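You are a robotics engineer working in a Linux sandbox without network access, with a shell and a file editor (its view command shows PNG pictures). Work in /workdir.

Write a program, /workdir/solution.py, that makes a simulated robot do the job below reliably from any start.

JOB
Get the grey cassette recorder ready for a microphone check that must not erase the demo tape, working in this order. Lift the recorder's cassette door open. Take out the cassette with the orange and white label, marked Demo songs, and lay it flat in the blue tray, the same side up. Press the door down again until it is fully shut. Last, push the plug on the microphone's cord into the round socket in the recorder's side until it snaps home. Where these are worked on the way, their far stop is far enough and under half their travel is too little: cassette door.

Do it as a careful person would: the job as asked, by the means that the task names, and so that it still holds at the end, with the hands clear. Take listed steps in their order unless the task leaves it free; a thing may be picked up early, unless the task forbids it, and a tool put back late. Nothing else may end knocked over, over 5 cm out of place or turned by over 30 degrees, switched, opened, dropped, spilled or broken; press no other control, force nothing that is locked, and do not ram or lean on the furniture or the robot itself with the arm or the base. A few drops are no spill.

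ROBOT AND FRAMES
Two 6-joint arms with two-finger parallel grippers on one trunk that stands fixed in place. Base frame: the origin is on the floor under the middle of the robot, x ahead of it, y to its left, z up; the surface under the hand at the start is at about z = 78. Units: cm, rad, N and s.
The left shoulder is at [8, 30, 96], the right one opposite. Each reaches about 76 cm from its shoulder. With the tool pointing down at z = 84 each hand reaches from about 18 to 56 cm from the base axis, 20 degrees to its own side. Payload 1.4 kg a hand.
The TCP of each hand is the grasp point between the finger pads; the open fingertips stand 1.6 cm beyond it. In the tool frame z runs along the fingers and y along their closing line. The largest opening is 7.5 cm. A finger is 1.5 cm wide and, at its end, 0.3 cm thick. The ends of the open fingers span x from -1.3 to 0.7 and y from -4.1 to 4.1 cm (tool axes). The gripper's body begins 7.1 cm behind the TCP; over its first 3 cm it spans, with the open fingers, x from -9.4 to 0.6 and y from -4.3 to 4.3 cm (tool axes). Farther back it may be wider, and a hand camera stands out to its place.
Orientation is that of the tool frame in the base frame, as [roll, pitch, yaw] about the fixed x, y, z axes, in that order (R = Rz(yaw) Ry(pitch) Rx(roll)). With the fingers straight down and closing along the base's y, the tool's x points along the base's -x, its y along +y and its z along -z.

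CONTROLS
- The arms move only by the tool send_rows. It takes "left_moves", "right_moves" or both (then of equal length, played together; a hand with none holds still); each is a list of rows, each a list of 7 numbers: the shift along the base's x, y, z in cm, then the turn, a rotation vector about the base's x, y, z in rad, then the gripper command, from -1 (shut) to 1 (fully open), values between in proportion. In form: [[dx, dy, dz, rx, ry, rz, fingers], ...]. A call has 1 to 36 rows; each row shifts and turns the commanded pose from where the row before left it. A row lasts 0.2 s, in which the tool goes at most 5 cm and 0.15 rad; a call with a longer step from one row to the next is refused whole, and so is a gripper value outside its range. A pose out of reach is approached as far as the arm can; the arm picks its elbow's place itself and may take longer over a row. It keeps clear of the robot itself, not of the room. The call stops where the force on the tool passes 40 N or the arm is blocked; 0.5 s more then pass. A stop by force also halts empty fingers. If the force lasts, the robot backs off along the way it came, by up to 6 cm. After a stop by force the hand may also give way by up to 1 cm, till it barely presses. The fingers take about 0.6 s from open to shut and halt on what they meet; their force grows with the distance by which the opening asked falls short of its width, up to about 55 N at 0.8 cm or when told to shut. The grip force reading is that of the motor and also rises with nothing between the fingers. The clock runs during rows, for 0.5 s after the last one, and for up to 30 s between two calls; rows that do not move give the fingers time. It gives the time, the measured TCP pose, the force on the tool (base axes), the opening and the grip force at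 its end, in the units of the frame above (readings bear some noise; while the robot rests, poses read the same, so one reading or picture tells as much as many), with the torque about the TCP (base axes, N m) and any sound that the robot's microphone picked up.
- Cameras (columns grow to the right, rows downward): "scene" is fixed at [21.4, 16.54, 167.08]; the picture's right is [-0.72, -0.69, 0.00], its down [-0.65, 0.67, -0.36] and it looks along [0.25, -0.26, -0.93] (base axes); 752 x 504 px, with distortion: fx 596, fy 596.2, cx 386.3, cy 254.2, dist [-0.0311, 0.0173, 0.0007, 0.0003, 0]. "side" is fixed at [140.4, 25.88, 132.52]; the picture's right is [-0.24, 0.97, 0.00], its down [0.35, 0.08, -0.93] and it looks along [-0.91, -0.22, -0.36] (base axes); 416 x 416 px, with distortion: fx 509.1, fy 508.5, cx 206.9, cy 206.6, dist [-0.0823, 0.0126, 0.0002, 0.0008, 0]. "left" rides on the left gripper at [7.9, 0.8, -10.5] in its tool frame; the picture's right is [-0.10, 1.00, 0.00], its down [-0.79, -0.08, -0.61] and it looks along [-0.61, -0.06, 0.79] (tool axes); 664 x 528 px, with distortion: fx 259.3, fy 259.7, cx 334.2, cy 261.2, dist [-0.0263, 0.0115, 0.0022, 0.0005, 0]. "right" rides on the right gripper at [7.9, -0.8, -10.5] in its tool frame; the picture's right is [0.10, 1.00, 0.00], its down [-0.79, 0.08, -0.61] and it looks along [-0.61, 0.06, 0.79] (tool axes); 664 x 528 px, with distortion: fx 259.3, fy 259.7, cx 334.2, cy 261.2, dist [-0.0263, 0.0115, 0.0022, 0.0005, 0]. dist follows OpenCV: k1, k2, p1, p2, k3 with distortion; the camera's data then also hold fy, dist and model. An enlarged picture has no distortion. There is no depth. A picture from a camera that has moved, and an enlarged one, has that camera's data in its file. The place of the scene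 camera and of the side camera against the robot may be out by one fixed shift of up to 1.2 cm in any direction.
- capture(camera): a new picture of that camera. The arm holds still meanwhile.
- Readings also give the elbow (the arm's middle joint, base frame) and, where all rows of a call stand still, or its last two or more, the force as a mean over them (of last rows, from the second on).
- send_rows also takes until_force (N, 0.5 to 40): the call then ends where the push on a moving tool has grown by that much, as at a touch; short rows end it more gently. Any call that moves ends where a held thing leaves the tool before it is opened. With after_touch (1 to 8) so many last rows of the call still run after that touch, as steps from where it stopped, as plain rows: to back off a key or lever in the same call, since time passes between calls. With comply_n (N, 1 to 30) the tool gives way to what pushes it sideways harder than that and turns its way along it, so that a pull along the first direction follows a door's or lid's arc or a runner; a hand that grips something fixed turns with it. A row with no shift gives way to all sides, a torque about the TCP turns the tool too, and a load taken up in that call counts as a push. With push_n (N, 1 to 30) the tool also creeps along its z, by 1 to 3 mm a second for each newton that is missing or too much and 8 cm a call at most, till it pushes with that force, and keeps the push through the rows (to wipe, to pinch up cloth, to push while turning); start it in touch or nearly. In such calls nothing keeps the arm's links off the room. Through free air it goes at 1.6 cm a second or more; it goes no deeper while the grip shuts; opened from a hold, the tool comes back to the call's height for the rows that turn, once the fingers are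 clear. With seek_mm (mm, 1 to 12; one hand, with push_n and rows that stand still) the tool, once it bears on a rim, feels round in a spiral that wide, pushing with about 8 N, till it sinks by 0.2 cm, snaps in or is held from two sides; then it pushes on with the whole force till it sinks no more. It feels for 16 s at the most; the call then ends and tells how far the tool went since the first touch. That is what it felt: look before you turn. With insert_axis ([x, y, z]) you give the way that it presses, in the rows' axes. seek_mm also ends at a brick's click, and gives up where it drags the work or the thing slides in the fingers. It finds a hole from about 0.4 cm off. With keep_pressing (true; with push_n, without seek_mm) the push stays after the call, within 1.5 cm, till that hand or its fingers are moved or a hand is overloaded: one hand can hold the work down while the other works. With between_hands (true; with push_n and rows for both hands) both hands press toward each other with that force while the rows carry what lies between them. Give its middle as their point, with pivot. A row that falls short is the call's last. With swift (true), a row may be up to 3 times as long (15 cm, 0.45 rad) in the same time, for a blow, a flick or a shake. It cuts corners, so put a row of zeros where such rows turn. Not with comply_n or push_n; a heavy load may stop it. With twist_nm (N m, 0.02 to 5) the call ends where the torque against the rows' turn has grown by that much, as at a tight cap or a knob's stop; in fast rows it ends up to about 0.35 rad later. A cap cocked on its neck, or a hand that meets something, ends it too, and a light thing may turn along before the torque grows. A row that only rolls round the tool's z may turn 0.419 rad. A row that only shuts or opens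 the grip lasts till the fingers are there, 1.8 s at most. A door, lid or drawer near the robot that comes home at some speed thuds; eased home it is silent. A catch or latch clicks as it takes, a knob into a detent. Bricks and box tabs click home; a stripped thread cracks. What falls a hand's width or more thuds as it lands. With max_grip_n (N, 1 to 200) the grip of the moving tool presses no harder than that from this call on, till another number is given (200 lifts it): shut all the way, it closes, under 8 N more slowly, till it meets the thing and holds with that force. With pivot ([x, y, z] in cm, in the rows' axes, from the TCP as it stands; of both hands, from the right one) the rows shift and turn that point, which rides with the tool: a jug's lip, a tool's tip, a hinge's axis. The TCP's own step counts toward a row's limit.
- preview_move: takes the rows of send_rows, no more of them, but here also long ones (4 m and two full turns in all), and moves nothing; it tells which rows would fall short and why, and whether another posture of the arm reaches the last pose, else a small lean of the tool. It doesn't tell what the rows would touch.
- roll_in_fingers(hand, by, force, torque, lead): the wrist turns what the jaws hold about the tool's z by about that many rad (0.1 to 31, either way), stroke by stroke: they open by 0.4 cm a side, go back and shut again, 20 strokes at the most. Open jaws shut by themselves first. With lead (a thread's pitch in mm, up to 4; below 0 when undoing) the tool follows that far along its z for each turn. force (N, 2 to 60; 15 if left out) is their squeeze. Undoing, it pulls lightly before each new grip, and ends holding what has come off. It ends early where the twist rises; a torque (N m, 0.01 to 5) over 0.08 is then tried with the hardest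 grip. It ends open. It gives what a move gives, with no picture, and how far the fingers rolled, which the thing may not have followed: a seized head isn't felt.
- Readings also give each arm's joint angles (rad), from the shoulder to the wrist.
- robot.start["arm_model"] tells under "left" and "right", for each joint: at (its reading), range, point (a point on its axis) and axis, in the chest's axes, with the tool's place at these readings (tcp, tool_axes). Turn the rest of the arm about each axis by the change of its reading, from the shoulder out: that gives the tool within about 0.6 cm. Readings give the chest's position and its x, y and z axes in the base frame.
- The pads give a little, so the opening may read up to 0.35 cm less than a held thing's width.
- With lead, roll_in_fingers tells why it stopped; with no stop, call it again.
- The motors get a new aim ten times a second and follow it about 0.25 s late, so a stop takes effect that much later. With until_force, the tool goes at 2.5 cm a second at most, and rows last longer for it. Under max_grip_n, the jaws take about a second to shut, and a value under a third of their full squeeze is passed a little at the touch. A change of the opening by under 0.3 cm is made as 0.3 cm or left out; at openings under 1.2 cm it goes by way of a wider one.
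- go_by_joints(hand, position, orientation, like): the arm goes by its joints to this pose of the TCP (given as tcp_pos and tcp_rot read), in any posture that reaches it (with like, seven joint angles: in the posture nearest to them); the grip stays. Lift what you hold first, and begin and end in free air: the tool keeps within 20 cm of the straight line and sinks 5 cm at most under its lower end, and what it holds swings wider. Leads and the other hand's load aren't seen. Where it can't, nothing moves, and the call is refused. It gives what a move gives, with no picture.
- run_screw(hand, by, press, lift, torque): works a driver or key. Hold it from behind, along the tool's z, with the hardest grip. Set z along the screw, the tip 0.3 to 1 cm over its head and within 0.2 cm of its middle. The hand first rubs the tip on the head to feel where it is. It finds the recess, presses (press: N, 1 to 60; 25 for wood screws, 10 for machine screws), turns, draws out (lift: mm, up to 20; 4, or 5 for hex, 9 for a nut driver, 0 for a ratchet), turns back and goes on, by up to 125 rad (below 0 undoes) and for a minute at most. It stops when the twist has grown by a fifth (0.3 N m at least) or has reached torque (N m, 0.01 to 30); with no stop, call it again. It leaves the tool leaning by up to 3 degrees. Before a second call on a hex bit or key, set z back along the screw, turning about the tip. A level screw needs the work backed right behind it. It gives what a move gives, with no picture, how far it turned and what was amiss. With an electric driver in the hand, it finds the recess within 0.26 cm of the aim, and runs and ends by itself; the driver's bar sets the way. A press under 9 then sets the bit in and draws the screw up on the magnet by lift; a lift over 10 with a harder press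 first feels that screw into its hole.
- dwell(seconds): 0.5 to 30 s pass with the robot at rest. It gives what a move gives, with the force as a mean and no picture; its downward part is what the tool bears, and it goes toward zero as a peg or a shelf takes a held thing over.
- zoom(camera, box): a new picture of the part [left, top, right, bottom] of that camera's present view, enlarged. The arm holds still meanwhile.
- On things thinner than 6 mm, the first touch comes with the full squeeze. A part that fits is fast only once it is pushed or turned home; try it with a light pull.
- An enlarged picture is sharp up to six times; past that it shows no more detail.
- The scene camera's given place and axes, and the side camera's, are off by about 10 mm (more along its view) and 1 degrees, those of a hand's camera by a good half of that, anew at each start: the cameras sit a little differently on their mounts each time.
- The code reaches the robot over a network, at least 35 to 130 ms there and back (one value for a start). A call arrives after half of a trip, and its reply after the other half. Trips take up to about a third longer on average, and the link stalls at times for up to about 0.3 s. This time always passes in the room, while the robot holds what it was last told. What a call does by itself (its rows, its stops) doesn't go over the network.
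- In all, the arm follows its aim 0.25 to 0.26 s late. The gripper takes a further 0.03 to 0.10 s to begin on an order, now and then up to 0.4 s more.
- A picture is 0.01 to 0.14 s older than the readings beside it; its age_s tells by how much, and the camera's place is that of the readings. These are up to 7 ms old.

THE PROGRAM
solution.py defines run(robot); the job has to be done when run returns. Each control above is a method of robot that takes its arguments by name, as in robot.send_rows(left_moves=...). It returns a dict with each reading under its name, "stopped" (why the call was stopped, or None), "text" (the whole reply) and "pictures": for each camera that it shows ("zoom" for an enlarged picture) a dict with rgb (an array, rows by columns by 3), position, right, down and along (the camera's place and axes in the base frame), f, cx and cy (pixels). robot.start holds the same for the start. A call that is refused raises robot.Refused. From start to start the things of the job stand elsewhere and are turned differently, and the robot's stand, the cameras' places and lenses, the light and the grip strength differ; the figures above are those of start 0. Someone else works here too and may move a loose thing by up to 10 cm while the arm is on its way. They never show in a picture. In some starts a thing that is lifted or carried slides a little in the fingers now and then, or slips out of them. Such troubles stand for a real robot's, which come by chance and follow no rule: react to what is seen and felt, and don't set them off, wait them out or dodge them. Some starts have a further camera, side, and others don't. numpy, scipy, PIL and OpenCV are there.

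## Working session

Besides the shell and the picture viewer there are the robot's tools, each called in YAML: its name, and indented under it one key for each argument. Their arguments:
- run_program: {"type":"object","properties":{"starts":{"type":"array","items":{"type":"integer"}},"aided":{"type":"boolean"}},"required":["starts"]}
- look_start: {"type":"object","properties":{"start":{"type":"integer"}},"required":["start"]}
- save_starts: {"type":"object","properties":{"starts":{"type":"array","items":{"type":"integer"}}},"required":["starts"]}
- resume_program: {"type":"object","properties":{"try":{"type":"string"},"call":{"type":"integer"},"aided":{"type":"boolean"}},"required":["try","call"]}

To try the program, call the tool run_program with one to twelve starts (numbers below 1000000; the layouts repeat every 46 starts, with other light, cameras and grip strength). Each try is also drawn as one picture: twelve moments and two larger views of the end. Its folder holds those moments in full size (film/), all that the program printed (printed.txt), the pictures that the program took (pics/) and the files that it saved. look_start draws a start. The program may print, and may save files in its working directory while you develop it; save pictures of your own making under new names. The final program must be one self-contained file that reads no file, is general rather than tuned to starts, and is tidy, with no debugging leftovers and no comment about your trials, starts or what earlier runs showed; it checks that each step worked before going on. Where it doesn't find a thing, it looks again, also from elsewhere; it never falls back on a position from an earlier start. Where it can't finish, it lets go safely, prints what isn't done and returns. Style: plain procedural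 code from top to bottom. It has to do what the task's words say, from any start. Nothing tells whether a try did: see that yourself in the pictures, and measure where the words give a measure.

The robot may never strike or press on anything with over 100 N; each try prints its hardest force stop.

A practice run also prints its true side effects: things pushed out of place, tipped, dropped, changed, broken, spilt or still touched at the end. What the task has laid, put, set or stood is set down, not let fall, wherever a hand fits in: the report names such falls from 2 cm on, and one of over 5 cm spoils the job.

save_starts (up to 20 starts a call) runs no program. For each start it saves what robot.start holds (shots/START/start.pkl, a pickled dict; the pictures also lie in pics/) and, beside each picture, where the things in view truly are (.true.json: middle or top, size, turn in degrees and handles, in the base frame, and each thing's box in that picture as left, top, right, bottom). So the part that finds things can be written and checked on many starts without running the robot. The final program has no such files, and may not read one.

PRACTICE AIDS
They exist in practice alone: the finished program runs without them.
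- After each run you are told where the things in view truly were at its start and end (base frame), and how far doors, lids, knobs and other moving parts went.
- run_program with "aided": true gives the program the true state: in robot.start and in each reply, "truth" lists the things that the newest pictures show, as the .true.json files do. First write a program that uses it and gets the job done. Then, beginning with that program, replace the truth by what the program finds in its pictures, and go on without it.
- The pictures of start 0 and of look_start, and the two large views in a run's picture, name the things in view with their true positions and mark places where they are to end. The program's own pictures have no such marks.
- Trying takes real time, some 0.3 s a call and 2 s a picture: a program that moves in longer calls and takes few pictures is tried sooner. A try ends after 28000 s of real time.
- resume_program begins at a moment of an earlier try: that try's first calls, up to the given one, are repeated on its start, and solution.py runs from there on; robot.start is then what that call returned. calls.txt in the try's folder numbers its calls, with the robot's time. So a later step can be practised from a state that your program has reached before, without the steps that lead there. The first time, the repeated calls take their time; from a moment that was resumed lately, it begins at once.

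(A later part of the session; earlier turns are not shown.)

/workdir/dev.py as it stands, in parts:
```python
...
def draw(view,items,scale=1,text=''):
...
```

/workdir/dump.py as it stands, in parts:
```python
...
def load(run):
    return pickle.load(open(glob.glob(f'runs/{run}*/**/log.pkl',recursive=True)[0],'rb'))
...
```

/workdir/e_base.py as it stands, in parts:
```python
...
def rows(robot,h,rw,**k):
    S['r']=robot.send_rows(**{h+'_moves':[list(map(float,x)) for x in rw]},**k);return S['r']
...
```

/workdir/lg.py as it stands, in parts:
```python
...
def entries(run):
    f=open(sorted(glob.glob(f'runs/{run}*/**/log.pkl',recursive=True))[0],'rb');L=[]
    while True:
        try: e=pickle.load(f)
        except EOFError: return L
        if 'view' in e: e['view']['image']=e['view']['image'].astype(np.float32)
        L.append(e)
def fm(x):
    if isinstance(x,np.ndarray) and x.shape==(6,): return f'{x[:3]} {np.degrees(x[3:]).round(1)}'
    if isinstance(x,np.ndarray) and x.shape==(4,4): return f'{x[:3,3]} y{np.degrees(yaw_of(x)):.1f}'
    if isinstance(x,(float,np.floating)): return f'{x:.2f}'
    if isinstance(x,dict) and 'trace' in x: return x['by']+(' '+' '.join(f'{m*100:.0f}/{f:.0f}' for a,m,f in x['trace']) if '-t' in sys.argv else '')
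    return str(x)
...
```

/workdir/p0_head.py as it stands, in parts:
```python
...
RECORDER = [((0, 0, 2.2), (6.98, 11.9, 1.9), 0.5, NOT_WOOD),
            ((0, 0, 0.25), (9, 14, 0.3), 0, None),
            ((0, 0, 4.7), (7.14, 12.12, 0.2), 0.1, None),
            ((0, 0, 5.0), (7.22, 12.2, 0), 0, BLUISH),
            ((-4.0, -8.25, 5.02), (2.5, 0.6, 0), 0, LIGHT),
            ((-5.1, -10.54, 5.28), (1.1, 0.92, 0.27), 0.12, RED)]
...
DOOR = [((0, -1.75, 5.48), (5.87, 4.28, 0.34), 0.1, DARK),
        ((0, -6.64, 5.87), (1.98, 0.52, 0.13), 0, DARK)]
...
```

run_program:
  starts: [26,27,29,30,32,33,34]

```text
start 26: the program ran to its end; ended at 577 s after 519 calls; force stops 0; side effects: none; picture: runs/069_start26/film.png
truly, at the start (base frame, cm): cassette door middle [64.0, 7.6, 83.8], turned to -0.0 degrees (shut 0.0, open 100.0); cassette tape middle [64.0, 8.0, 84.5], turned 0.0 degrees; blue battery tray middle [51.1, -12.6, 78.7], turned -76.0 degrees; microphone plug middle [47.2, 10.1, 78.6], turned -100.0 degrees; recorder microphone socket middle [56.5, 7.0, 80.4], turned -90.0 degrees; microphone cord middle [45.6, 29.4, 79.0]; cassette recorder middle [64.0, 10.0, 80.5], turned 0.0 degrees; recorder mains cord middle [70.9, 24.1, 81.5]; usb stick middle [70.6, -32.5, 78.4], turned 90.0 degrees; microphone middle [58.6, 52.8, 79.9], turned 145.0 degrees; usb stick middle [70.6, -36.0, 78.4], turned 90.0 degrees; tempo weight middle [70.4, 46.7, 92.2], slid to 4.0 (shut 0.0, open 8.5); rechargeable battery middle [74.0, -27.0, 78.7], turned -180.0 degrees; recorder record button middle [58.9, -0.6, 83.2], slid to -0.0 (shut 0.0, open 0.3); rechargeable battery middle [74.0, -23.0, 78.7], turned -180.0 degrees; metronome pendulum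 middle [70.3, 49.8, 82.1], turned to 16.8 degrees (shut -36.0, open 36.0)
truly, at the end (base frame, cm): cassette door middle [64.0, 7.6, 83.8], turned to -0.0 degrees (shut 0.0, open 100.0); cassette tape middle [50.9, -13.1, 78.8], turned 102.0 degrees; blue battery tray middle [50.8, -12.8, 78.7], turned -78.0 degrees; microphone plug middle [46.7, 11.1, 78.6], turned -72.0 degrees; recorder microphone socket middle [56.5, 7.0, 80.4], turned -90.0 degrees; microphone cord middle [48.7, 26.4, 78.4]; microphone middle [62.2, 50.0, 79.9], turned -96.0 degrees; usb stick middle [70.6, -36.0, 78.4], turned 90.0 degrees; usb stick middle [70.6, -32.5, 78.4], turned 90.0 degrees; tempo weight middle [70.4, 46.8, 92.2], slid to 3.99 (shut 0.0, open 8.5); recorder mains cord middle [70.9, 24.1, 81.5]; cassette recorder middle [64.0, 10.0, 80.5], turned 0.0 degrees; metronome catch middle [68.4, 48.4, 81.5], slid to 1.59 (shut 0.0, open 1.6); metronome pendulum middle [70.3, 49.8, 82.1], turned to 16.7 degrees (shut -36.0, open 36.0); rechargeable battery middle [74.0, -27.0, 78.7], turned -180.0 degrees; rechargeable battery middle [74.0, -23.0, 78.7], turned -180.0 degrees
truly, parts that move: cassette door turns from 0 (shut) to 100 (open) degrees: -0 at the start, -0 to 98.5 on the way, -0 at the end; tempo weight slides from 0 (shut) to 85 (open) mm: 40 at the start, 39.9 to 40 on the way, 39.9 at the end; recorder record button slides from 0 (shut) to 3 (open) mm: -0 at the start, -0 to -0 on the way, -0 at the end; metronome pendulum turns from -36 (shut) to 36 (open) degrees: 16.8 at the start, 16.7 to 16.8 on the way, 16.7 at the end; recorder play button slides from 0 (shut) to 3 (open) mm: -0 at the start, -0 to -0 on the way, -0 at the end; recorder rewind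 button slides from 0 (shut) to 3 (open) mm: -0 at the start, -0 to -0 on the way, -0 at the end; recorder volume knob turns from 0 (shut) to 270 (open) degrees: 135 at the start, 135 to 135 on the way, 135 at the end; recorder stop button slides from 0 (shut) to 3 (open) mm: -0 at the start, -0 to -0 on the way, -0 at the end
Stopped: 6 attempts failed. Not done: plug the microphone in.

start 27: the program ran to its end; ended at 327 s after 325 calls; force stops 0; side effects: none; picture: runs/069_start27/film.png
truly, at the start (base frame, cm): cassette door middle [64.0, 7.6, 83.8], turned to -0.0 degrees (shut 0.0, open 100.0); cassette tape middle [64.0, 8.0, 84.5], turned 0.0 degrees; blue battery tray middle [57.9, -11.0, 78.7], turned -166.0 degrees; microphone plug middle [47.2, 10.1, 78.6], turned -100.0 degrees; recorder microphone socket middle [56.5, 7.0, 80.4], turned -90.0 degrees; microphone cord middle [45.6, 29.4, 79.0]; microphone middle [58.6, 52.8, 79.9], turned 145.0 degrees; cassette recorder middle [64.0, 10.0, 80.5], turned 0.0 degrees; recorder mains cord middle [70.9, 24.1, 81.5]; usb stick middle [70.6, -32.5, 78.4], turned 90.0 degrees; usb stick middle [70.6, -36.0, 78.4], turned 90.0 degrees; tempo weight middle [70.4, 46.7, 92.2], slid to 4.0 (shut 0.0, open 8.5); recorder record button middle [58.9, -0.6, 83.2], slid to -0.0 (shut 0.0, open 0.3); rechargeable battery middle [74.0, -27.0, 78.7], turned -180.0 degrees; rechargeable battery middle [74.0, -23.0, 78.7], turned -180.0 degrees; metronome pendulum middle [70.3, 49.8, 82.1], turned to 16.8 degrees (shut -36.0, open 36.0)
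truly, at the end (base frame, cm): cassette door middle [64.0, 7.6, 83.8], turned to -0.0 degrees (shut 0.0, open 100.0); cassette tape middle [58.3, -11.0, 78.8], turned 15.0 degrees; blue battery tray middle [57.8, -11.1, 78.7], turned -165.0 degrees; microphone plug middle [54.5, 7.0, 80.4], turned -90.0 degrees; recorder microphone socket middle [56.5, 7.0, 80.4], turned -90.0 degrees; microphone cord middle [51.5, 24.8, 78.7]; microphone middle [62.2, 49.9, 79.9], turned -85.0 degrees; usb stick middle [70.6, -32.5, 78.4], turned 90.0 degrees; usb stick middle [70.6, -36.0, 78.4], turned 90.0 degrees; recorder mains cord middle [70.9, 24.1, 81.5]; cassette recorder middle [64.0, 10.0, 80.5], turned 0.0 degrees; rechargeable battery middle [74.0, -27.0, 78.7], turned -180.0 degrees; rechargeable battery middle [74.0, -23.0, 78.7], turned -180.0 degrees; recorder record button middle [58.9, -0.6, 83.2], slid to -0.0 (shut 0.0, open 0.3); rechargeable battery middle [74.0, -20.0, 78.7], turned -180.0 degrees; metronome winding key middle [76.5, 42.9, 83.0], turned to -0.0 degrees (shut 0.0, open 360.0)
truly, parts that move: cassette door turns from 0 (shut) to 100 (open) degrees: -0 at the start, -0 to 97.9 on the way, -0 at the end; tempo weight slides from 0 (shut) to 85 (open) mm: 40 at the start, 40 to 40 on the way, 40 at the end; recorder record button slides from 0 (shut) to 3 (open) mm: -0 at the start, -0 to -0 on the way, -0 at the end; metronome pendulum turns from -36 (shut) to 36 (open) degrees: 16.8 at the start, 16.8 to 16.8 on the way, 16.8 at the end; recorder play button slides from 0 (shut) to 3 (open) mm: -0 at the start, -0 to -0 on the way, -0 at the end; recorder rewind button slides from 0 (shut) to 3 (open) mm: -0 at the start, -0 to -0 on the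 way, -0 at the end; recorder volume knob turns from 0 (shut) to 270 (open) degrees: 135 at the start, 135 to 135 on the way, 135 at the end; recorder stop button slides from 0 (shut) to 3 (open) mm: -0 at the start, -0 to -0 on the way, -0 at the end

start 29: the program ran to its end; ended at 353 s after 336 calls; force stops 0; side effects: none; picture: runs/069_start29/film.png
truly, at the start (base frame, cm): cassette door middle [54.0, 7.6, 83.8], turned to -0.0 degrees (shut 0.0, open 100.0); cassette tape middle [55.3, 3.9, 84.5], turned 76.0 degrees; blue battery tray middle [52.7, -14.2, 78.7], turned 122.0 degrees; microphone plug middle [37.2, 10.1, 78.6], turned -100.0 degrees; recorder microphone socket middle [46.5, 7.0, 80.4], turned -90.0 degrees; microphone cord middle [35.6, 29.4, 79.0]; recorder mains cord middle [60.9, 24.1, 81.5]; usb stick middle [60.6, -32.5, 78.4], turned 90.0 degrees; usb stick middle [60.6, -36.0, 78.4], turned 90.0 degrees; cassette recorder middle [54.0, 10.0, 80.5], turned 0.0 degrees; rechargeable battery middle [64.0, -27.0, 78.7], turned -180.0 degrees; tempo weight middle [60.4, 46.7, 92.2], slid to 4.0 (shut 0.0, open 8.5); rechargeable battery middle [64.0, -23.0, 78.7], turned -180.0 degrees; metronome catch middle [58.4, 48.4, 81.5], slid to 1.59 (shut 0.0, open 1.6); microphone middle [48.6, 52.8, 79.9], turned 145.0 degrees; rechargeable battery middle [64.0, -20.0, 78.7], turned -180.0 degrees
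truly, at the end (base frame, cm): cassette door middle [54.0, 7.6, 83.8], turned to -0.0 degrees (shut 0.0, open 100.0); cassette tape middle [52.3, -14.5, 78.8], turned -57.0 degrees; blue battery tray middle [52.2, -14.3, 78.7], turned 123.0 degrees; microphone plug middle [44.5, 7.0, 80.4], turned -90.0 degrees; recorder microphone socket middle [46.5, 7.0, 80.4], turned -90.0 degrees; microphone cord middle [41.4, 24.8, 78.7]; microphone middle [52.2, 49.9, 79.9], turned -82.0 degrees; recorder mains cord middle [60.9, 24.1, 81.5]; usb stick middle [60.6, -36.0, 78.4], turned 90.0 degrees; usb stick middle [60.6, -32.5, 78.4], turned 90.0 degrees; cassette recorder middle [54.0, 10.0, 80.5], turned 0.0 degrees; rechargeable battery middle [64.0, -27.0, 78.7], turned -180.0 degrees; metronome winding key middle [66.5, 42.9, 83.0], turned to -0.0 degrees (shut 0.0, open 360.0); rechargeable battery middle [64.0, -23.0, 78.7], turned -180.0 degrees; wooden metronome middle [65.1, 49.9, 88.7], turned -84.0 degrees; rechargeable battery middle [64.0, -20.0, 78.7], turned -180.0 degrees
truly, parts that move: cassette door turns from 0 (shut) to 100 (open) degrees: -0 at the start, -0 to 98.4 on the way, -0 at the end; tempo weight slides from 0 (shut) to 85 (open) mm: 40 at the start, 40 to 40 on the way, 40 at the end; metronome catch slides from 0 (shut) to 16 (open) mm: 15.9 at the start, 15.9 to 15.9 on the way, 15.9 at the end; recorder record button slides from 0 (shut) to 3 (open) mm: -0 at the start, -0 to -0 on the way, -0 at the end; recorder play button slides from 0 (shut) to 3 (open) mm: -0 at the start, -0 to -0 on the way, -0 at the end; recorder rewind button slides from 0 (shut) to 3 (open) mm: -0 at the start, -0 to -0 on the way, -0 at the end; recorder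 volume knob turns from 0 (shut) to 270 (open) degrees: 135 at the start, 135 to 135 on the way, 135 at the end; recorder stop button slides from 0 (shut) to 3 (open) mm: -0 at the start, -0 to -0 on the way, -0 at the end

start 30: the program ran to its end; ended at 351 s after 324 calls; force stops 0; side effects: none; picture: runs/069_start30/film.png
truly, at the start (base frame, cm): cassette door middle [54.0, 7.6, 83.8], turned to -0.0 degrees (shut 0.0, open 100.0); cassette tape middle [55.2, 8.0, 84.5], turned -98.0 degrees; blue battery tray middle [58.8, -11.1, 78.7], turned -17.0 degrees; microphone plug middle [37.2, 10.1, 78.6], turned -100.0 degrees; recorder microphone socket middle [46.5, 7.0, 80.4], turned -90.0 degrees; microphone cord middle [35.6, 29.4, 79.0]; recorder mains cord middle [60.9, 24.1, 81.5]; usb stick middle [60.6, -32.5, 78.4], turned 90.0 degrees; usb stick middle [60.6, -36.0, 78.4], turned 90.0 degrees; cassette recorder middle [54.0, 10.0, 80.5], turned 0.0 degrees; rechargeable battery middle [64.0, -27.0, 78.7], turned -180.0 degrees; tempo weight middle [60.4, 46.7, 92.2], slid to 4.0 (shut 0.0, open 8.5); rechargeable battery middle [64.0, -23.0, 78.7], turned -180.0 degrees; microphone middle [48.6, 52.8, 79.9], turned 145.0 degrees; rechargeable battery middle [64.0, -20.0, 78.7], turned -180.0 degrees; metronome pendulum middle [60.3, 49.8, 82.1], turned to 16.8 degrees (shut -36.0, open 36.0)
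truly, at the end (base frame, cm): cassette door middle [54.0, 7.6, 83.8], turned to -0.0 degrees (shut 0.0, open 100.0); cassette tape middle [59.0, -11.3, 78.8], turned 162.0 degrees; blue battery tray middle [58.6, -11.2, 78.7], turned -18.0 degrees; microphone plug middle [44.5, 7.0, 80.4], turned -90.0 degrees; recorder microphone socket middle [46.5, 7.0, 80.4], turned -90.0 degrees; microphone cord middle [41.5, 24.9, 78.7]; microphone middle [52.2, 50.0, 79.9], turned -95.0 degrees; usb stick middle [60.6, -32.5, 78.4], turned 90.0 degrees; usb stick middle [60.6, -36.0, 78.4], turned 90.0 degrees; metronome catch middle [58.4, 48.4, 81.5], slid to 1.59 (shut 0.0, open 1.6); recorder mains cord middle [60.9, 24.1, 81.5]; metronome pendulum middle [60.3, 49.8, 82.1], turned to 16.8 degrees (shut -36.0, open 36.0); rechargeable battery middle [64.0, -27.0, 78.7], turned -180.0 degrees; rechargeable battery middle [64.0, -23.0, 78.7], turned -180.0 degrees; metronome winding key middle [66.5, 42.9, 83.0], turned to -0.0 degrees (shut 0.0, open 360.0); cassette recorder middle [54.0, 10.0, 80.5], turned 0.0 degrees
truly, parts that move: cassette door turns from 0 (shut) to 100 (open) degrees: -0 at the start, -0 to 97.4 on the way, -0 at the end; tempo weight slides from 0 (shut) to 85 (open) mm: 40 at the start, 40 to 40 on the way, 40 at the end; metronome pendulum turns from -36 (shut) to 36 (open) degrees: 16.8 at the start, 16.8 to 16.8 on the way, 16.8 at the end; recorder record button slides from 0 (shut) to 3 (open) mm: -0 at the start, -0 to -0 on the way, -0 at the end; recorder play button slides from 0 (shut) to 3 (open) mm: -0 at the start, -0 to -0 on the way, -0 at the end; recorder rewind button slides from 0 (shut) to 3 (open) mm: -0 at the start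, -0 to -0 on the way, -0 at the end; recorder volume knob turns from 0 (shut) to 270 (open) degrees: 135 at the start, 135 to 135 on the way, 135 at the end; recorder stop button slides from 0 (shut) to 3 (open) mm: -0 at the start, -0 to -0 on the way, -0 at the end

start 32: the program ran to its end; ended at 402 s after 391 calls; force stops 0; side effects: none; picture: runs/069_start32/film.png
truly, at the start (base frame, cm): cassette door middle [64.0, 7.6, 83.8], turned to -0.0 degrees (shut 0.0, open 100.0); cassette tape middle [65.7, 6.7, 84.5], turned 125.0 degrees; blue battery tray middle [49.5, -20.0, 78.7], turned 82.0 degrees; microphone plug middle [47.2, 10.1, 78.6], turned -100.0 degrees; recorder microphone socket middle [56.5, 7.0, 80.4], turned -90.0 degrees; microphone cord middle [45.6, 29.4, 79.0]; usb stick middle [70.6, -32.5, 78.4], turned 90.0 degrees; microphone middle [58.6, 52.8, 79.9], turned 145.0 degrees; cassette recorder middle [64.0, 10.0, 80.5], turned 0.0 degrees; recorder mains cord middle [70.9, 24.1, 81.5]; usb stick middle [70.6, -36.0, 78.4], turned 90.0 degrees; tempo weight middle [70.4, 46.7, 92.2], slid to 4.0 (shut 0.0, open 8.5); recorder record button middle [58.9, -0.6, 83.2], slid to -0.0 (shut 0.0, open 0.3); rechargeable battery middle [74.0, -27.0, 78.7], turned -180.0 degrees; rechargeable battery middle [74.0, -23.0, 78.7], turned -180.0 degrees; rechargeable battery middle [74.0, -20.0, 78.7], turned -180.0 degrees
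truly, at the end (base frame, cm): cassette door middle [64.0, 7.6, 83.8], turned to -0.0 degrees (shut 0.0, open 100.0); cassette tape middle [49.4, -20.0, 78.8], turned -99.0 degrees; blue battery tray middle [49.3, -20.1, 78.7], turned 82.0 degrees; microphone plug middle [54.5, 7.0, 80.4], turned -90.0 degrees; recorder microphone socket middle [56.5, 7.0, 80.4], turned -90.0 degrees; microphone cord middle [51.4, 24.8, 78.6]; microphone middle [62.2, 49.9, 79.9], turned -83.0 degrees; recorder mains cord middle [70.9, 24.1, 81.5]; usb stick middle [70.6, -32.5, 78.4], turned 90.0 degrees; usb stick middle [70.6, -36.0, 78.4], turned 90.0 degrees; cassette recorder middle [64.0, 10.0, 80.5], turned 0.0 degrees; recorder record button middle [58.9, -0.6, 83.2], slid to -0.0 (shut 0.0, open 0.3); rechargeable battery middle [74.0, -27.0, 78.7], turned -180.0 degrees; metronome winding key middle [76.5, 42.9, 83.0], turned to -0.0 degrees (shut 0.0, open 360.0); rechargeable battery middle [74.0, -23.0, 78.7], turned -180.0 degrees; wooden metronome middle [75.1, 49.9, 88.7], turned -84.0 degrees
truly, parts that move: cassette door turns from 0 (shut) to 100 (open) degrees: -0 at the start, -0 to 97.6 on the way, -0 at the end; tempo weight slides from 0 (shut) to 85 (open) mm: 40 at the start, 40 to 40 on the way, 40 at the end; recorder record button slides from 0 (shut) to 3 (open) mm: -0 at the start, -0 to -0 on the way, -0 at the end; recorder play button slides from 0 (shut) to 3 (open) mm: -0 at the start, -0 to -0 on the way, -0 at the end; recorder rewind button slides from 0 (shut) to 3 (open) mm: -0 at the start, -0 to -0 on the way, -0 at the end; recorder volume knob turns from 0 (shut) to 270 (open) degrees: 135 at the start, 135 to 135 on the way, 135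 at the end; recorder stop button slides from 0 (shut) to 3 (open) mm: -0 at the start, -0 to -0 on the way, -0 at the end; metronome catch slides from 0 (shut) to 16 (open) mm: 15.9 at the start, 15.9 to 15.9 on the way, 15.9 at the end

start 33: the program ran to its end; ended at 601 s after 516 calls; force stops 0; side effects: none; picture: runs/069_start33/film.png
truly, at the start (base frame, cm): cassette door middle [64.0, 7.6, 83.8], turned to -0.0 degrees (shut 0.0, open 100.0); cassette tape middle [62.3, 7.3, 84.5], turned 174.0 degrees; blue battery tray middle [51.1, -14.1, 78.7], turned -83.0 degrees; microphone plug middle [47.2, 10.1, 78.6], turned -100.0 degrees; recorder microphone socket middle [56.5, 7.0, 80.4], turned -90.0 degrees; microphone cord middle [45.6, 29.4, 79.0]; cassette recorder middle [64.0, 10.0, 80.5], turned 0.0 degrees; usb stick middle [70.6, -32.5, 78.4], turned 90.0 degrees; recorder mains cord middle [70.9, 24.1, 81.5]; microphone middle [58.6, 52.8, 79.9], turned 145.0 degrees; usb stick middle [70.6, -36.0, 78.4], turned 90.0 degrees; tempo weight middle [70.4, 46.7, 92.2], slid to 4.0 (shut 0.0, open 8.5); rechargeable battery middle [74.0, -27.0, 78.7], turned -180.0 degrees; recorder record button middle [58.9, -0.6, 83.2], slid to -0.0 (shut 0.0, open 0.3); rechargeable battery middle [74.0, -23.0, 78.7], turned -180.0 degrees; rechargeable battery middle [74.0, -20.0, 78.7], turned -180.0 degrees
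truly, at the end (base frame, cm): cassette door middle [64.0, 7.6, 83.8], turned to -0.0 degrees (shut 0.0, open 100.0); cassette tape middle [51.0, -14.1, 78.8], turned -84.0 degrees; blue battery tray middle [51.0, -14.2, 78.7], turned -84.0 degrees; microphone plug middle [47.4, 10.4, 78.6], turned -78.0 degrees; recorder microphone socket middle [56.5, 7.0, 80.4], turned -90.0 degrees; microphone cord middle [48.8, 26.3, 78.4]; microphone middle [62.2, 50.0, 79.9], turned -92.0 degrees; tempo weight middle [70.4, 46.8, 92.2], slid to 4.0 (shut 0.0, open 8.5); metronome catch middle [68.4, 48.4, 81.5], slid to 1.59 (shut 0.0, open 1.6); usb stick middle [70.6, -32.5, 78.4], turned 90.0 degrees; usb stick middle [70.6, -36.0, 78.4], turned 90.0 degrees; recorder mains cord middle [70.9, 24.1, 81.5]; metronome pendulum middle [70.3, 49.8, 82.1], turned to 16.8 degrees (shut -36.0, open 36.0); cassette recorder middle [64.0, 10.0, 80.5], turned 0.0 degrees; rechargeable battery middle [74.0, -27.0, 78.7], turned -180.0 degrees; recorder record button middle [58.9, -0.6, 83.2], slid to -0.0 (shut 0.0, open 0.3)
truly, parts that move: cassette door turns from 0 (shut) to 100 (open) degrees: -0 at the start, -0 to 98 on the way, -0 at the end; tempo weight slides from 0 (shut) to 85 (open) mm: 40 at the start, 40 to 40 on the way, 40 at the end; recorder record button slides from 0 (shut) to 3 (open) mm: -0 at the start, -0 to -0 on the way, -0 at the end; recorder play button slides from 0 (shut) to 3 (open) mm: -0 at the start, -0 to -0 on the way, -0 at the end; recorder rewind button slides from 0 (shut) to 3 (open) mm: -0 at the start, -0 to -0 on the way, -0 at the end; recorder volume knob turns from 0 (shut) to 270 (open) degrees: 135 at the start, 135 to 135 on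 the way, 135 at the end; recorder stop button slides from 0 (shut) to 3 (open) mm: -0 at the start, -0 to -0 on the way, -0 at the end; metronome catch slides from 0 (shut) to 16 (open) mm: 15.9 at the start, 15.9 to 15.9 on the way, 15.9 at the end
Stopped: 6 attempts failed. Not done: plug the microphone in.

start 34: the program ran to its end; ended at 664 s after 555 calls; force stops 0; side effects: none; picture: runs/069_start34/film.png
truly, at the start (base frame, cm): cassette door middle [59.0, 12.6, 83.8], turned to -0.0 degrees (shut 0.0, open 100.0); cassette tape middle [58.3, 12.2, 84.5], turned 74.0 degrees; blue battery tray middle [52.3, -9.3, 78.7], turned -96.0 degrees; microphone plug middle [42.2, 15.1, 78.6], turned -100.0 degrees; recorder microphone socket middle [51.5, 12.0, 80.4], turned -90.0 degrees; microphone cord middle [40.6, 34.4, 79.0]; cassette recorder middle [59.0, 15.0, 80.5], turned 0.0 degrees; recorder mains cord middle [65.9, 29.1, 81.5]; usb stick middle [65.6, -31.0, 78.4], turned 90.0 degrees; usb stick middle [65.6, -27.5, 78.4], turned 90.0 degrees; recorder record button middle [53.9, 4.4, 83.2], slid to -0.0 (shut 0.0, open 0.3); recorder play button middle [57.3, 4.4, 83.2], slid to -0.0 (shut 0.0, open 0.3); rechargeable battery middle [69.0, -22.0, 78.7], turned -180.0 degrees; rechargeable battery middle [69.0, -18.0, 78.7], turned -180.0 degrees; recorder rewind button middle [60.7, 4.4, 83.2], slid to -0.0 (shut 0.0, open 0.3); recorder volume knob middle [64.2, 7.0, 83.7], turned to 135.0 degrees (shut 0.0, open 270.0)
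truly, at the end (base frame, cm): cassette door middle [59.0, 12.6, 83.8], turned to -0.0 degrees (shut 0.0, open 100.0); cassette tape middle [51.9, -9.5, 78.8], turned 82.0 degrees; blue battery tray middle [51.9, -9.6, 78.7], turned -97.0 degrees; microphone plug middle [42.5, 14.6, 78.6], turned -82.0 degrees; recorder microphone socket middle [51.5, 12.0, 80.4], turned -90.0 degrees; microphone cord middle [44.0, 31.0, 78.4]; cassette recorder middle [59.0, 15.0, 80.5], turned 0.0 degrees; recorder mains cord middle [65.9, 29.1, 81.5]; usb stick middle [65.6, -31.0, 78.4], turned 90.0 degrees; usb stick middle [65.6, -27.5, 78.4], turned 90.0 degrees; microphone middle [57.2, 54.9, 79.9], turned -86.0 degrees; tempo weight middle [65.4, 51.8, 92.2], slid to 4.0 (shut 0.0, open 8.5); metronome catch middle [63.4, 53.4, 81.5], slid to 1.59 (shut 0.0, open 1.6); recorder record button middle [53.9, 4.4, 83.2], slid to -0.0 (shut 0.0, open 0.3); metronome pendulum middle [65.3, 54.8, 82.1], turned to 16.8 degrees (shut -36.0, open 36.0); recorder play button middle [57.3, 4.4, 83.2], slid to -0.0 (shut 0.0, open 0.3)
truly, parts that move: cassette door turns from 0 (shut) to 100 (open) degrees: -0 at the start, -0 to 97.1 on the way, -0 at the end; recorder record button slides from 0 (shut) to 3 (open) mm: -0 at the start, -0 to -0 on the way, -0 at the end; recorder play button slides from 0 (shut) to 3 (open) mm: -0 at the start, -0 to -0 on the way, -0 at the end; recorder rewind button slides from 0 (shut) to 3 (open) mm: -0 at the start, -0 to -0 on the way, -0 at the end; recorder volume knob turns from 0 (shut) to 270 (open) degrees: 135 at the start, 135 to 135 on the way, 135 at the end; tempo weight slides from 0 (shut) to 85 (open) mm: 40 at the start, 40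 to 40 on the way, 40 at the end; recorder stop button slides from 0 (shut) to 3 (open) mm: -0 at the start, -0 to -0 on the way, -0 at the end; metronome winding key turns from 0 (shut) to 360 (open) degrees: -0 at the start, -0 to -0 on the way, -0 at the end
Stopped: 6 attempts failed. Not done: plug the microphone in.
```

```bash
cd /workdir; python3 sm.py 069 -s | cut -c1-900; python3 lg.py 069_start26 62:95 | cut -c1-190
```

```text
069_start26 |3:find |6:clear left40 |20:open door99 |38:lay right20 tray[0.3 0.  0.1] |57:shut 59:click door0 |65:plug |74:plug |83:plug |92:plug |101:plug |110:plug Stopped: 6 attempts failed. Not done: plug the microphone in.
     fingers=0.85(0) recorder@s=0.74(2) look=0.41(98) cassette@s=0.93(7) cassette=0.68(19) cassette near=0.74(44) cassette held=0.71(15) tray@s=0.89(39) tray=0.79(48) tray near=0.67(50) plug@s=0.64(66) plug=0.68(86) plug near=0.59(96)
069_start27 |3:find |6:clear left40 |20:open door99 |38:lay right30 tray[ 0.5 -0.   0.1] |57:shut 59:click door0 |65:plug press5N seat[2.75 0.09 0.06]-0.2 79:snap[-18   8  14] 
     fingers=0.84(0) recorder@s=0.73(2) look=0.44(53) cassette@s=0.84(7) cassette=0.68(19) cassette near=0.73(44) cassette held=0.73(14) tray@s=0.88(39) tray=0.78(48) tray near=0.71(50) plug@s=0.72(66) plug=0.72(68) plug near=0.62(69) socket=0.44(75) pin=0.55(76) plug home=0.32(82)
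069_start29 |3:find |6:clear right40 20:SLID[ 0.21 -0.    0.25] [ 0.4 -0.1 -0.4] |26:open door99 |44:lay right15 |52:lay right15 tray[0.2 0.  0.2] |71:shut 73:click door0 |79:plug press7N 92:snap[-19  12  20] seat[ 2.87  0.   -0.  ]-0.2 
     fingers=0.8(0) recorder@s=0.69(2) look=0.39(67) cassette@s=0.2(7) cassette=0.34(11) cassette near=0.12(50) cassette held=0.69(21) tray@s=0.89(45) tray=0.68(62) tray near=0.7(64) plug@s=0.66(80) plug=0.73(82) plug near=0.61(83) socket=0.47(89) pin=0.53(90) plug home=0.33(95)
069_start30 |3:find |6:clear right50 |20:open door98 |38:lay right30 tray[0.4 0.1 0.2] |57:shut 59:click door0 |65:plug press6N 78:snap[-20  13  20] seat[2.86 0.07 0.02]-0.2 
     fingers=0.8(0) recorder@s=0.67(2) look=0.45(9) cassette@s=0.85(7) cassette=0.64(19) cassette near=0.61(11) cassette held=0.59(15) tray@s=0.89(39) tray=0.77(48) tray near=0.68(50) plug@s=0.65(66) plug=0.74(68) plug near=0.6(69) socket=0.41(75) pin=0.5(76) plug home=0.33(81)
069_start32 |3:find |6:clear left50 |20:open door98 |38:lay right20 tray[-0.1  0.1  0.1] |57:shut 59:click door0 |65:plug |74:plug press5N seat[ 3.05  0.06 -0.01]-0.2 88:snap[-18   8  14] 
     fingers=0.8(1) recorder@s=0.68(2) look=0.44(53) cassette@s=0.77(7) cassette=0.69(19) cassette near=0.74(44) cassette held=0.68(15) tray@s=0.87(39) tray=0.67(48) tray near=0.7(50) plug@s=0.65(75) plug=0.7(77) plug near=0.62(78) socket=0.39(84) pin=0.56(85) plug home=0.35(91)
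069_start33 |3:find |6:clear left35 |20:open door99 |38:lay right20 tray[ 0.1 -0.   0.1] |57:shut 59:click door0 |65:plug |74:plug |83:plug |92:plug |101:plug |110:plug Stopped: 6 attempts failed. Not done: plug the microphone in.
     fingers=0.85(1) recorder@s=0.73(2) look=0.41(107) cassette@s=0.79(7) cassette=0.64(10) cassette near=0.63(11) cassette held=0.69(15) tray@s=0.88(39) tray=0.78(48) tray near=0.69(50) plug@s=0.61(84) plug=0.69(77) plug near=0.56(78)
069_start34 |3:find |6:clear right60 |15:clear right60 |24:clear right55 34:SLID[0.18 0.   0.53] [ 0.1 -5.1  0. ] 35:SLID[ 0.09 -0.    0.67] [-0.  -6.9  0. ] |40:open door98 |58:lay right20 tray[-0.  -0.   0.1] |77:shut 79:click door0 |85:plug |94:plug |103:plug |112:plug |121:plug |130:plug Stopped: 6 attempts failed. Not done: plug the microphone in.
     fingers=0.82(0) recorder@s=0.69(2) look=0.42(11) cassette@s=0.22(16) cassette=0.69(12) cassette near=0.44(22) cassette held=0.32(34) tray@s=0.91(59) tray=0.81(68) tray near=0.71(70) plug@s=0.64(95) plug=0.69(97) plug near=0.58(116)
62 t242.9 angle  0.45 0  
63 t242.9 door left [63.52 11.46 78.  ] y-0.1  
64 t242.9 door scene [63.52 11.46 78.  ] y-0.1  
65 t242.9 STEP plug the microphone in    
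66 t242.9 plug scene [46.77 11.57 78.6 ] y-9.7 0.64  
67 t247.4 look left [63.12 11.01 77.37] y-0.3 0.73 [0.29 0.29 0.49] [ 0.4 -0.5  0.3]  
68 t247.4 plug left [47.09 11.55 78.6 ] y-9.7 0.72  
69 t251.1 plug near left [47.14 11.63 78.6 ] y-9.6 0.63 [-0.05 -0.08  0.  ] [ 0.   0.  -0.1]  
70 t258.4 creep  [-0.   -0.01  0.17] [0.  0.1 0.1] [-0.13  0.23 -0.65] [ 0.1  0.5 -0.1] glide/pick_plug  
71 t268.3 look right [62.15 12.04 79.56] y1.5 0.44 [ 1.06 -0.35 -1.45] [-0.9 -0.5 -1.6]  
72 t285.7 creep  [ 0.01 -0.04 -0.04] [-0.2  0.1 -0.2] [ 0.06 -0.04 -0.46] [0.1 0.2 0.1] glide/plug_in  
73 t294.0 recorder scene [63.52 11.48 77.98] y-0.0 0.74  
74 t294.0 STEP plug the microphone in    
75 t294.0 plug scene [46.76 11.73 78.6 ] y0.6 0.64  
76 t302.2 look left [63.37 11.42 77.9 ] y-0.2 0.74 [ 0.1  -0.02  0.03] [ 0.2 -0.2  0.2]  
77 t302.2 plug left [47.06 11.71 78.6 ] y0.6 0.70  
78 t304.9 plug near left [47.15 11.73 78.6 ] y0.8 0.61 [-0.08 -0.02  0.  ] [ 0.   0.  -0.1]  
79 t312.2 creep  [0.11 0.06 0.15] [-0.3 -0.4 -0. ] [-0.16  0.31 -0.59] [ 0.2  0.3 -0.3] glide/pick_plug  
80 t323.2 look right [62.15 12.04 79.6 ] y1.5 0.43 [ 1.09 -0.32 -1.49] [-1.  -0.4 -1.6]  
81 t342.3 creep  [-0.05  0.04  0.05] [0.1 0.  0.2] [-0.19  0.09 -0.7 ] [0.3 0.1 0.7] glide/plug_in  
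82 t350.6 recorder scene [63.52 11.48 78.  ] y-0.0 0.74  
83 t350.6 STEP plug the microphone in    
84 t350.6 plug scene [46.83 11.87 78.6 ] y5.2 0.66  
85 t358.9 look left [63.51 11.56 77.92] y0.0 0.75 [-0.02 -0.08  0.04] [ 0.1 -0.1 -0.1]  
86 t358.9 plug left [47.04 11.88 78.6 ] y5.2 0.68  
87 t361.7 plug near left [47.08 11.82 78.6 ] y5.2 0.61 [-0.04  0.07  0.  ] [0. 0. 0.]  
88 t368.5 creep  [ 0.04 -0.03  0.15] [-0. -0. -0.] [-0.2   0.02 -0.57] [ 0.1  0.6 -0.3] glide/pick_plug  
89 t378.5 look right [62.17 12.03 79.64] y1.4 0.43 [ 1.06 -0.32 -1.53] [-0.9 -0.5 -1.5]  
90 t397.6 creep  [ 0.04 -0.    0.15] [-0.2 -0.4 -0. ] [-0.05  0.11 -0.55] [ 0.  -0.3  0.3] glide/plug_in  
91 t405.9 recorder scene [63.52 11.48 78.  ] y-0.0 0.74  
92 t405.9 STEP plug the microphone in    
93 t405.9 plug scene [46.78 12.09 78.6 ] y8.7 0.67  
94 t415.4 look left [63.42 11.53 77.87] y0.0 0.76 [ 0.07 -0.03  0.09] [ 0.  -0.1 -0.1]  
```

```bash
cd /workdir && cat > t45.py <<'E'
from lg import *
import os
ims=[];rows=[]
for d in sorted(glob.glob('runs/0[2-6]*')):
    if int(d[5:8]) not in (26,28,31,50,61,69) or not os.path.exists(d+'/log.pkl'): continue
    L=entries(d[5:]);step=''
    for i,e in enumerate(L):
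        if e['tag'].startswith('STEP'): step=e['tag'][5:9]
        if e['tag']=='look': rows.append((d[5:],i,step,e))
pickle.dump([(r,i,s,{**e,'view':{**e['view'],'image':e['view']['image'].astype(np.uint8)}}) for r,i,s,e in rows],open('/tmp/looks.pkl','wb'))
from collections import defaultdict
G=defaultdict(list)
for r,i,s,e in rows: G[s,e['view']['camera']].append(e['support'])
for k,v in G.items(): print(k,len(v),np.percentile(v,[0,5,25,50,75]).round(2),(np.array(v)<0.45).sum())
E
python3 t45.py; python3 - <<'E'
from lg import *
R=pickle.load(open('/tmp/looks.pkl','rb'));ims=[]
for run in ('069_start26','069_start33','069_start34','069_start27'):
    r,i,s,e=[x for x in R if x[0]==run and x[2]=='plug' and x[3]['view']['camera']=='right'][0]
    e['view']['image']=e['view']['image'].astype(np.float32)
    ims.append(draw(e['view'],[(RECORDER+DOOR,e['pose'],(0,255,0))],1.3,f"{r} {e['support']:.2f}"));print(r,fm(e['more'][0]))
cv2.imwrite('v/d.png',np.vstack([np.hstack(ims[:2]),np.hstack(ims[2:])]))
E
```

```text
bash: 11003 Killed                     python3 t45.py
Traceback (most recent call last):
  File "<stdin>", line 2, in <module>
FileNotFoundError: [Errno 2] No such file or directory: '/tmp/looks.pkl'
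```

View /workdir/v/d.png

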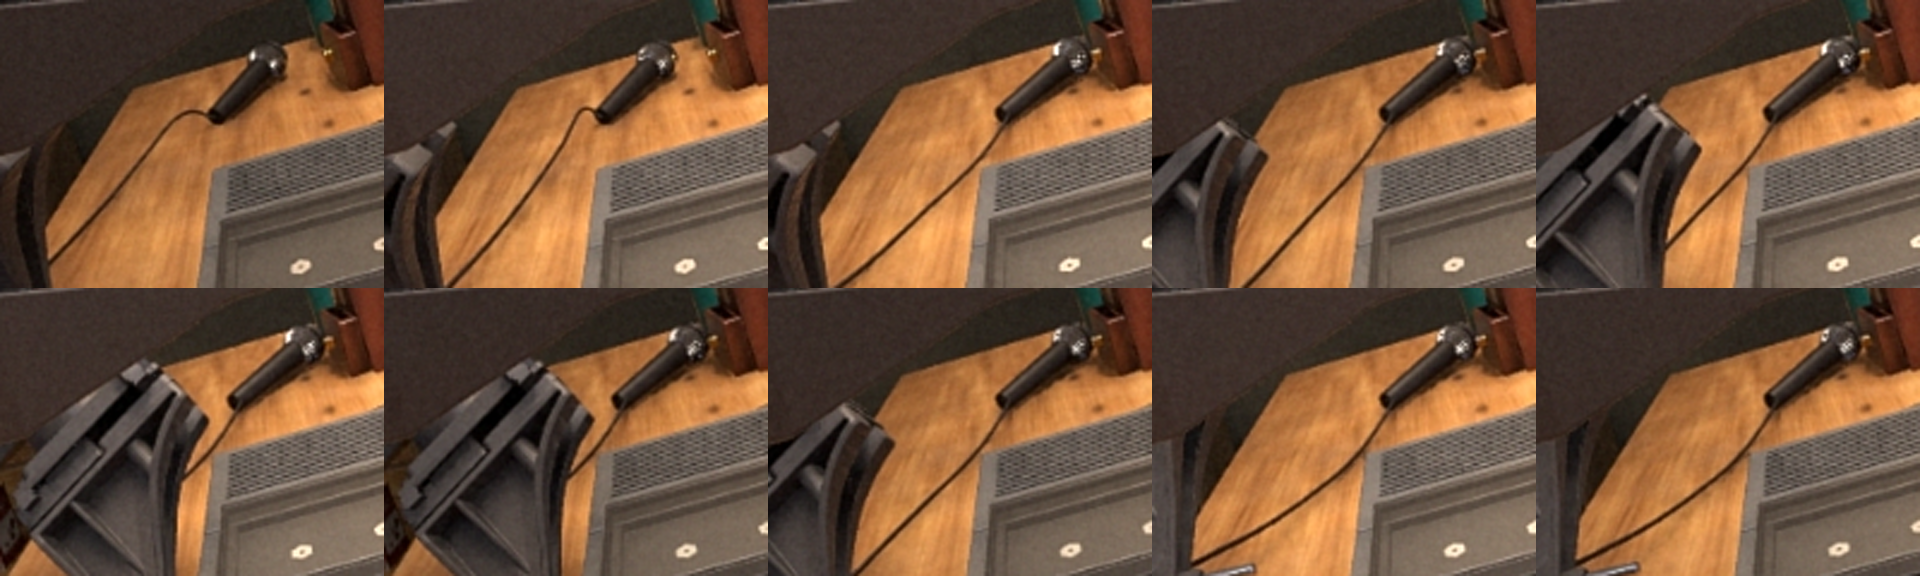

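```bash
cd /workdir && cat > t45.py <<'E'
from lg import *
import os
from collections import defaultdict
G=defaultdict(list);os.makedirs('/tmp/looks',exist_ok=True)
for d in sorted(glob.glob('runs/0[2-6]*')):
    if int(d[5:8]) not in (28,50,61,69) or not os.path.exists(d+'/log.pkl'): continue
    f=open(d+'/log.pkl','rb');step='';i=-1
    while True:
        try: e=pickle.load(f);i+=1
        except EOFError: break
        if e['tag'].startswith('STEP'): step=e['tag'][5:9].strip()
        if e['tag']=='look':
            c=e['view']['camera'];G[step,c].append(e['support'])
            pickle.dump(e,open(f'/tmp/looks/{d[5:]}_{i:03d}_{step}_{c}.pkl','wb'))
for k,v in G.items(): print(k,len(v),np.percentile(v,[0,5,25,50,75]).round(2),(np.array(v)<0.45).sum())
E
python3 t45.py; python3 - <<'E'
from lg import *
ims=[]
for run in ('069_start26','069_start33','069_start34','069_start27'):
    e=pickle.load(open(sorted(glob.glob(f'/tmp/looks/{run}_*_plug_right.pkl'))[0],'rb'))
    e['view']['image']=e['view']['image'].astype(np.float32)
    ims.append(draw(e['view'],[(RECORDER+DOOR,e['pose'],(0,255,0))],1.3,f"{run} {e['support']:.2f}"));print(run,fm(e['more'][0]))
cv2.imwrite('v/d.png',np.vstack([np.hstack(ims[:2]),np.hstack(ims[2:])]))
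E
```

```text
('find', 'left') 27 [0.64 0.65 0.66 0.68 0.7 ] 0
('find', 'right') 27 [0.46 0.46 0.48 0.5  0.52] 0
('clea', 'left') 68 [0.23 0.4  0.56 0.63 0.67] 6
('open', 'right') 100 [0.4  0.49 0.57 0.6  0.62] 3
('lay', 'right') 65 [0.   0.2  0.46 0.57 0.7 ] 15
('shut', 'left') 50 [0.51 0.54 0.65 0.7  0.74] 0
('plug', 'left') 99 [0.51 0.57 0.61 0.67 0.71] 0
('plug', 'right') 47 [0.41 0.42 0.44 0.47 0.53] 19
('clea', 'right') 10 [0.42 0.42 0.43 0.45 0.56] 5
069_start26 [ 1.06 -0.35 -1.45] [-0.9 -0.5 -1.6]
069_start33 [ 0.04 -0.04 -0.97] [0.5 1.3 0.2]
069_start34 [ 0.4  -0.28 -0.48] [-0.1  0.4 -1.1]
069_start27 [-0.64 -0.39  0.25] [-0.2  3.3  0.9]
```

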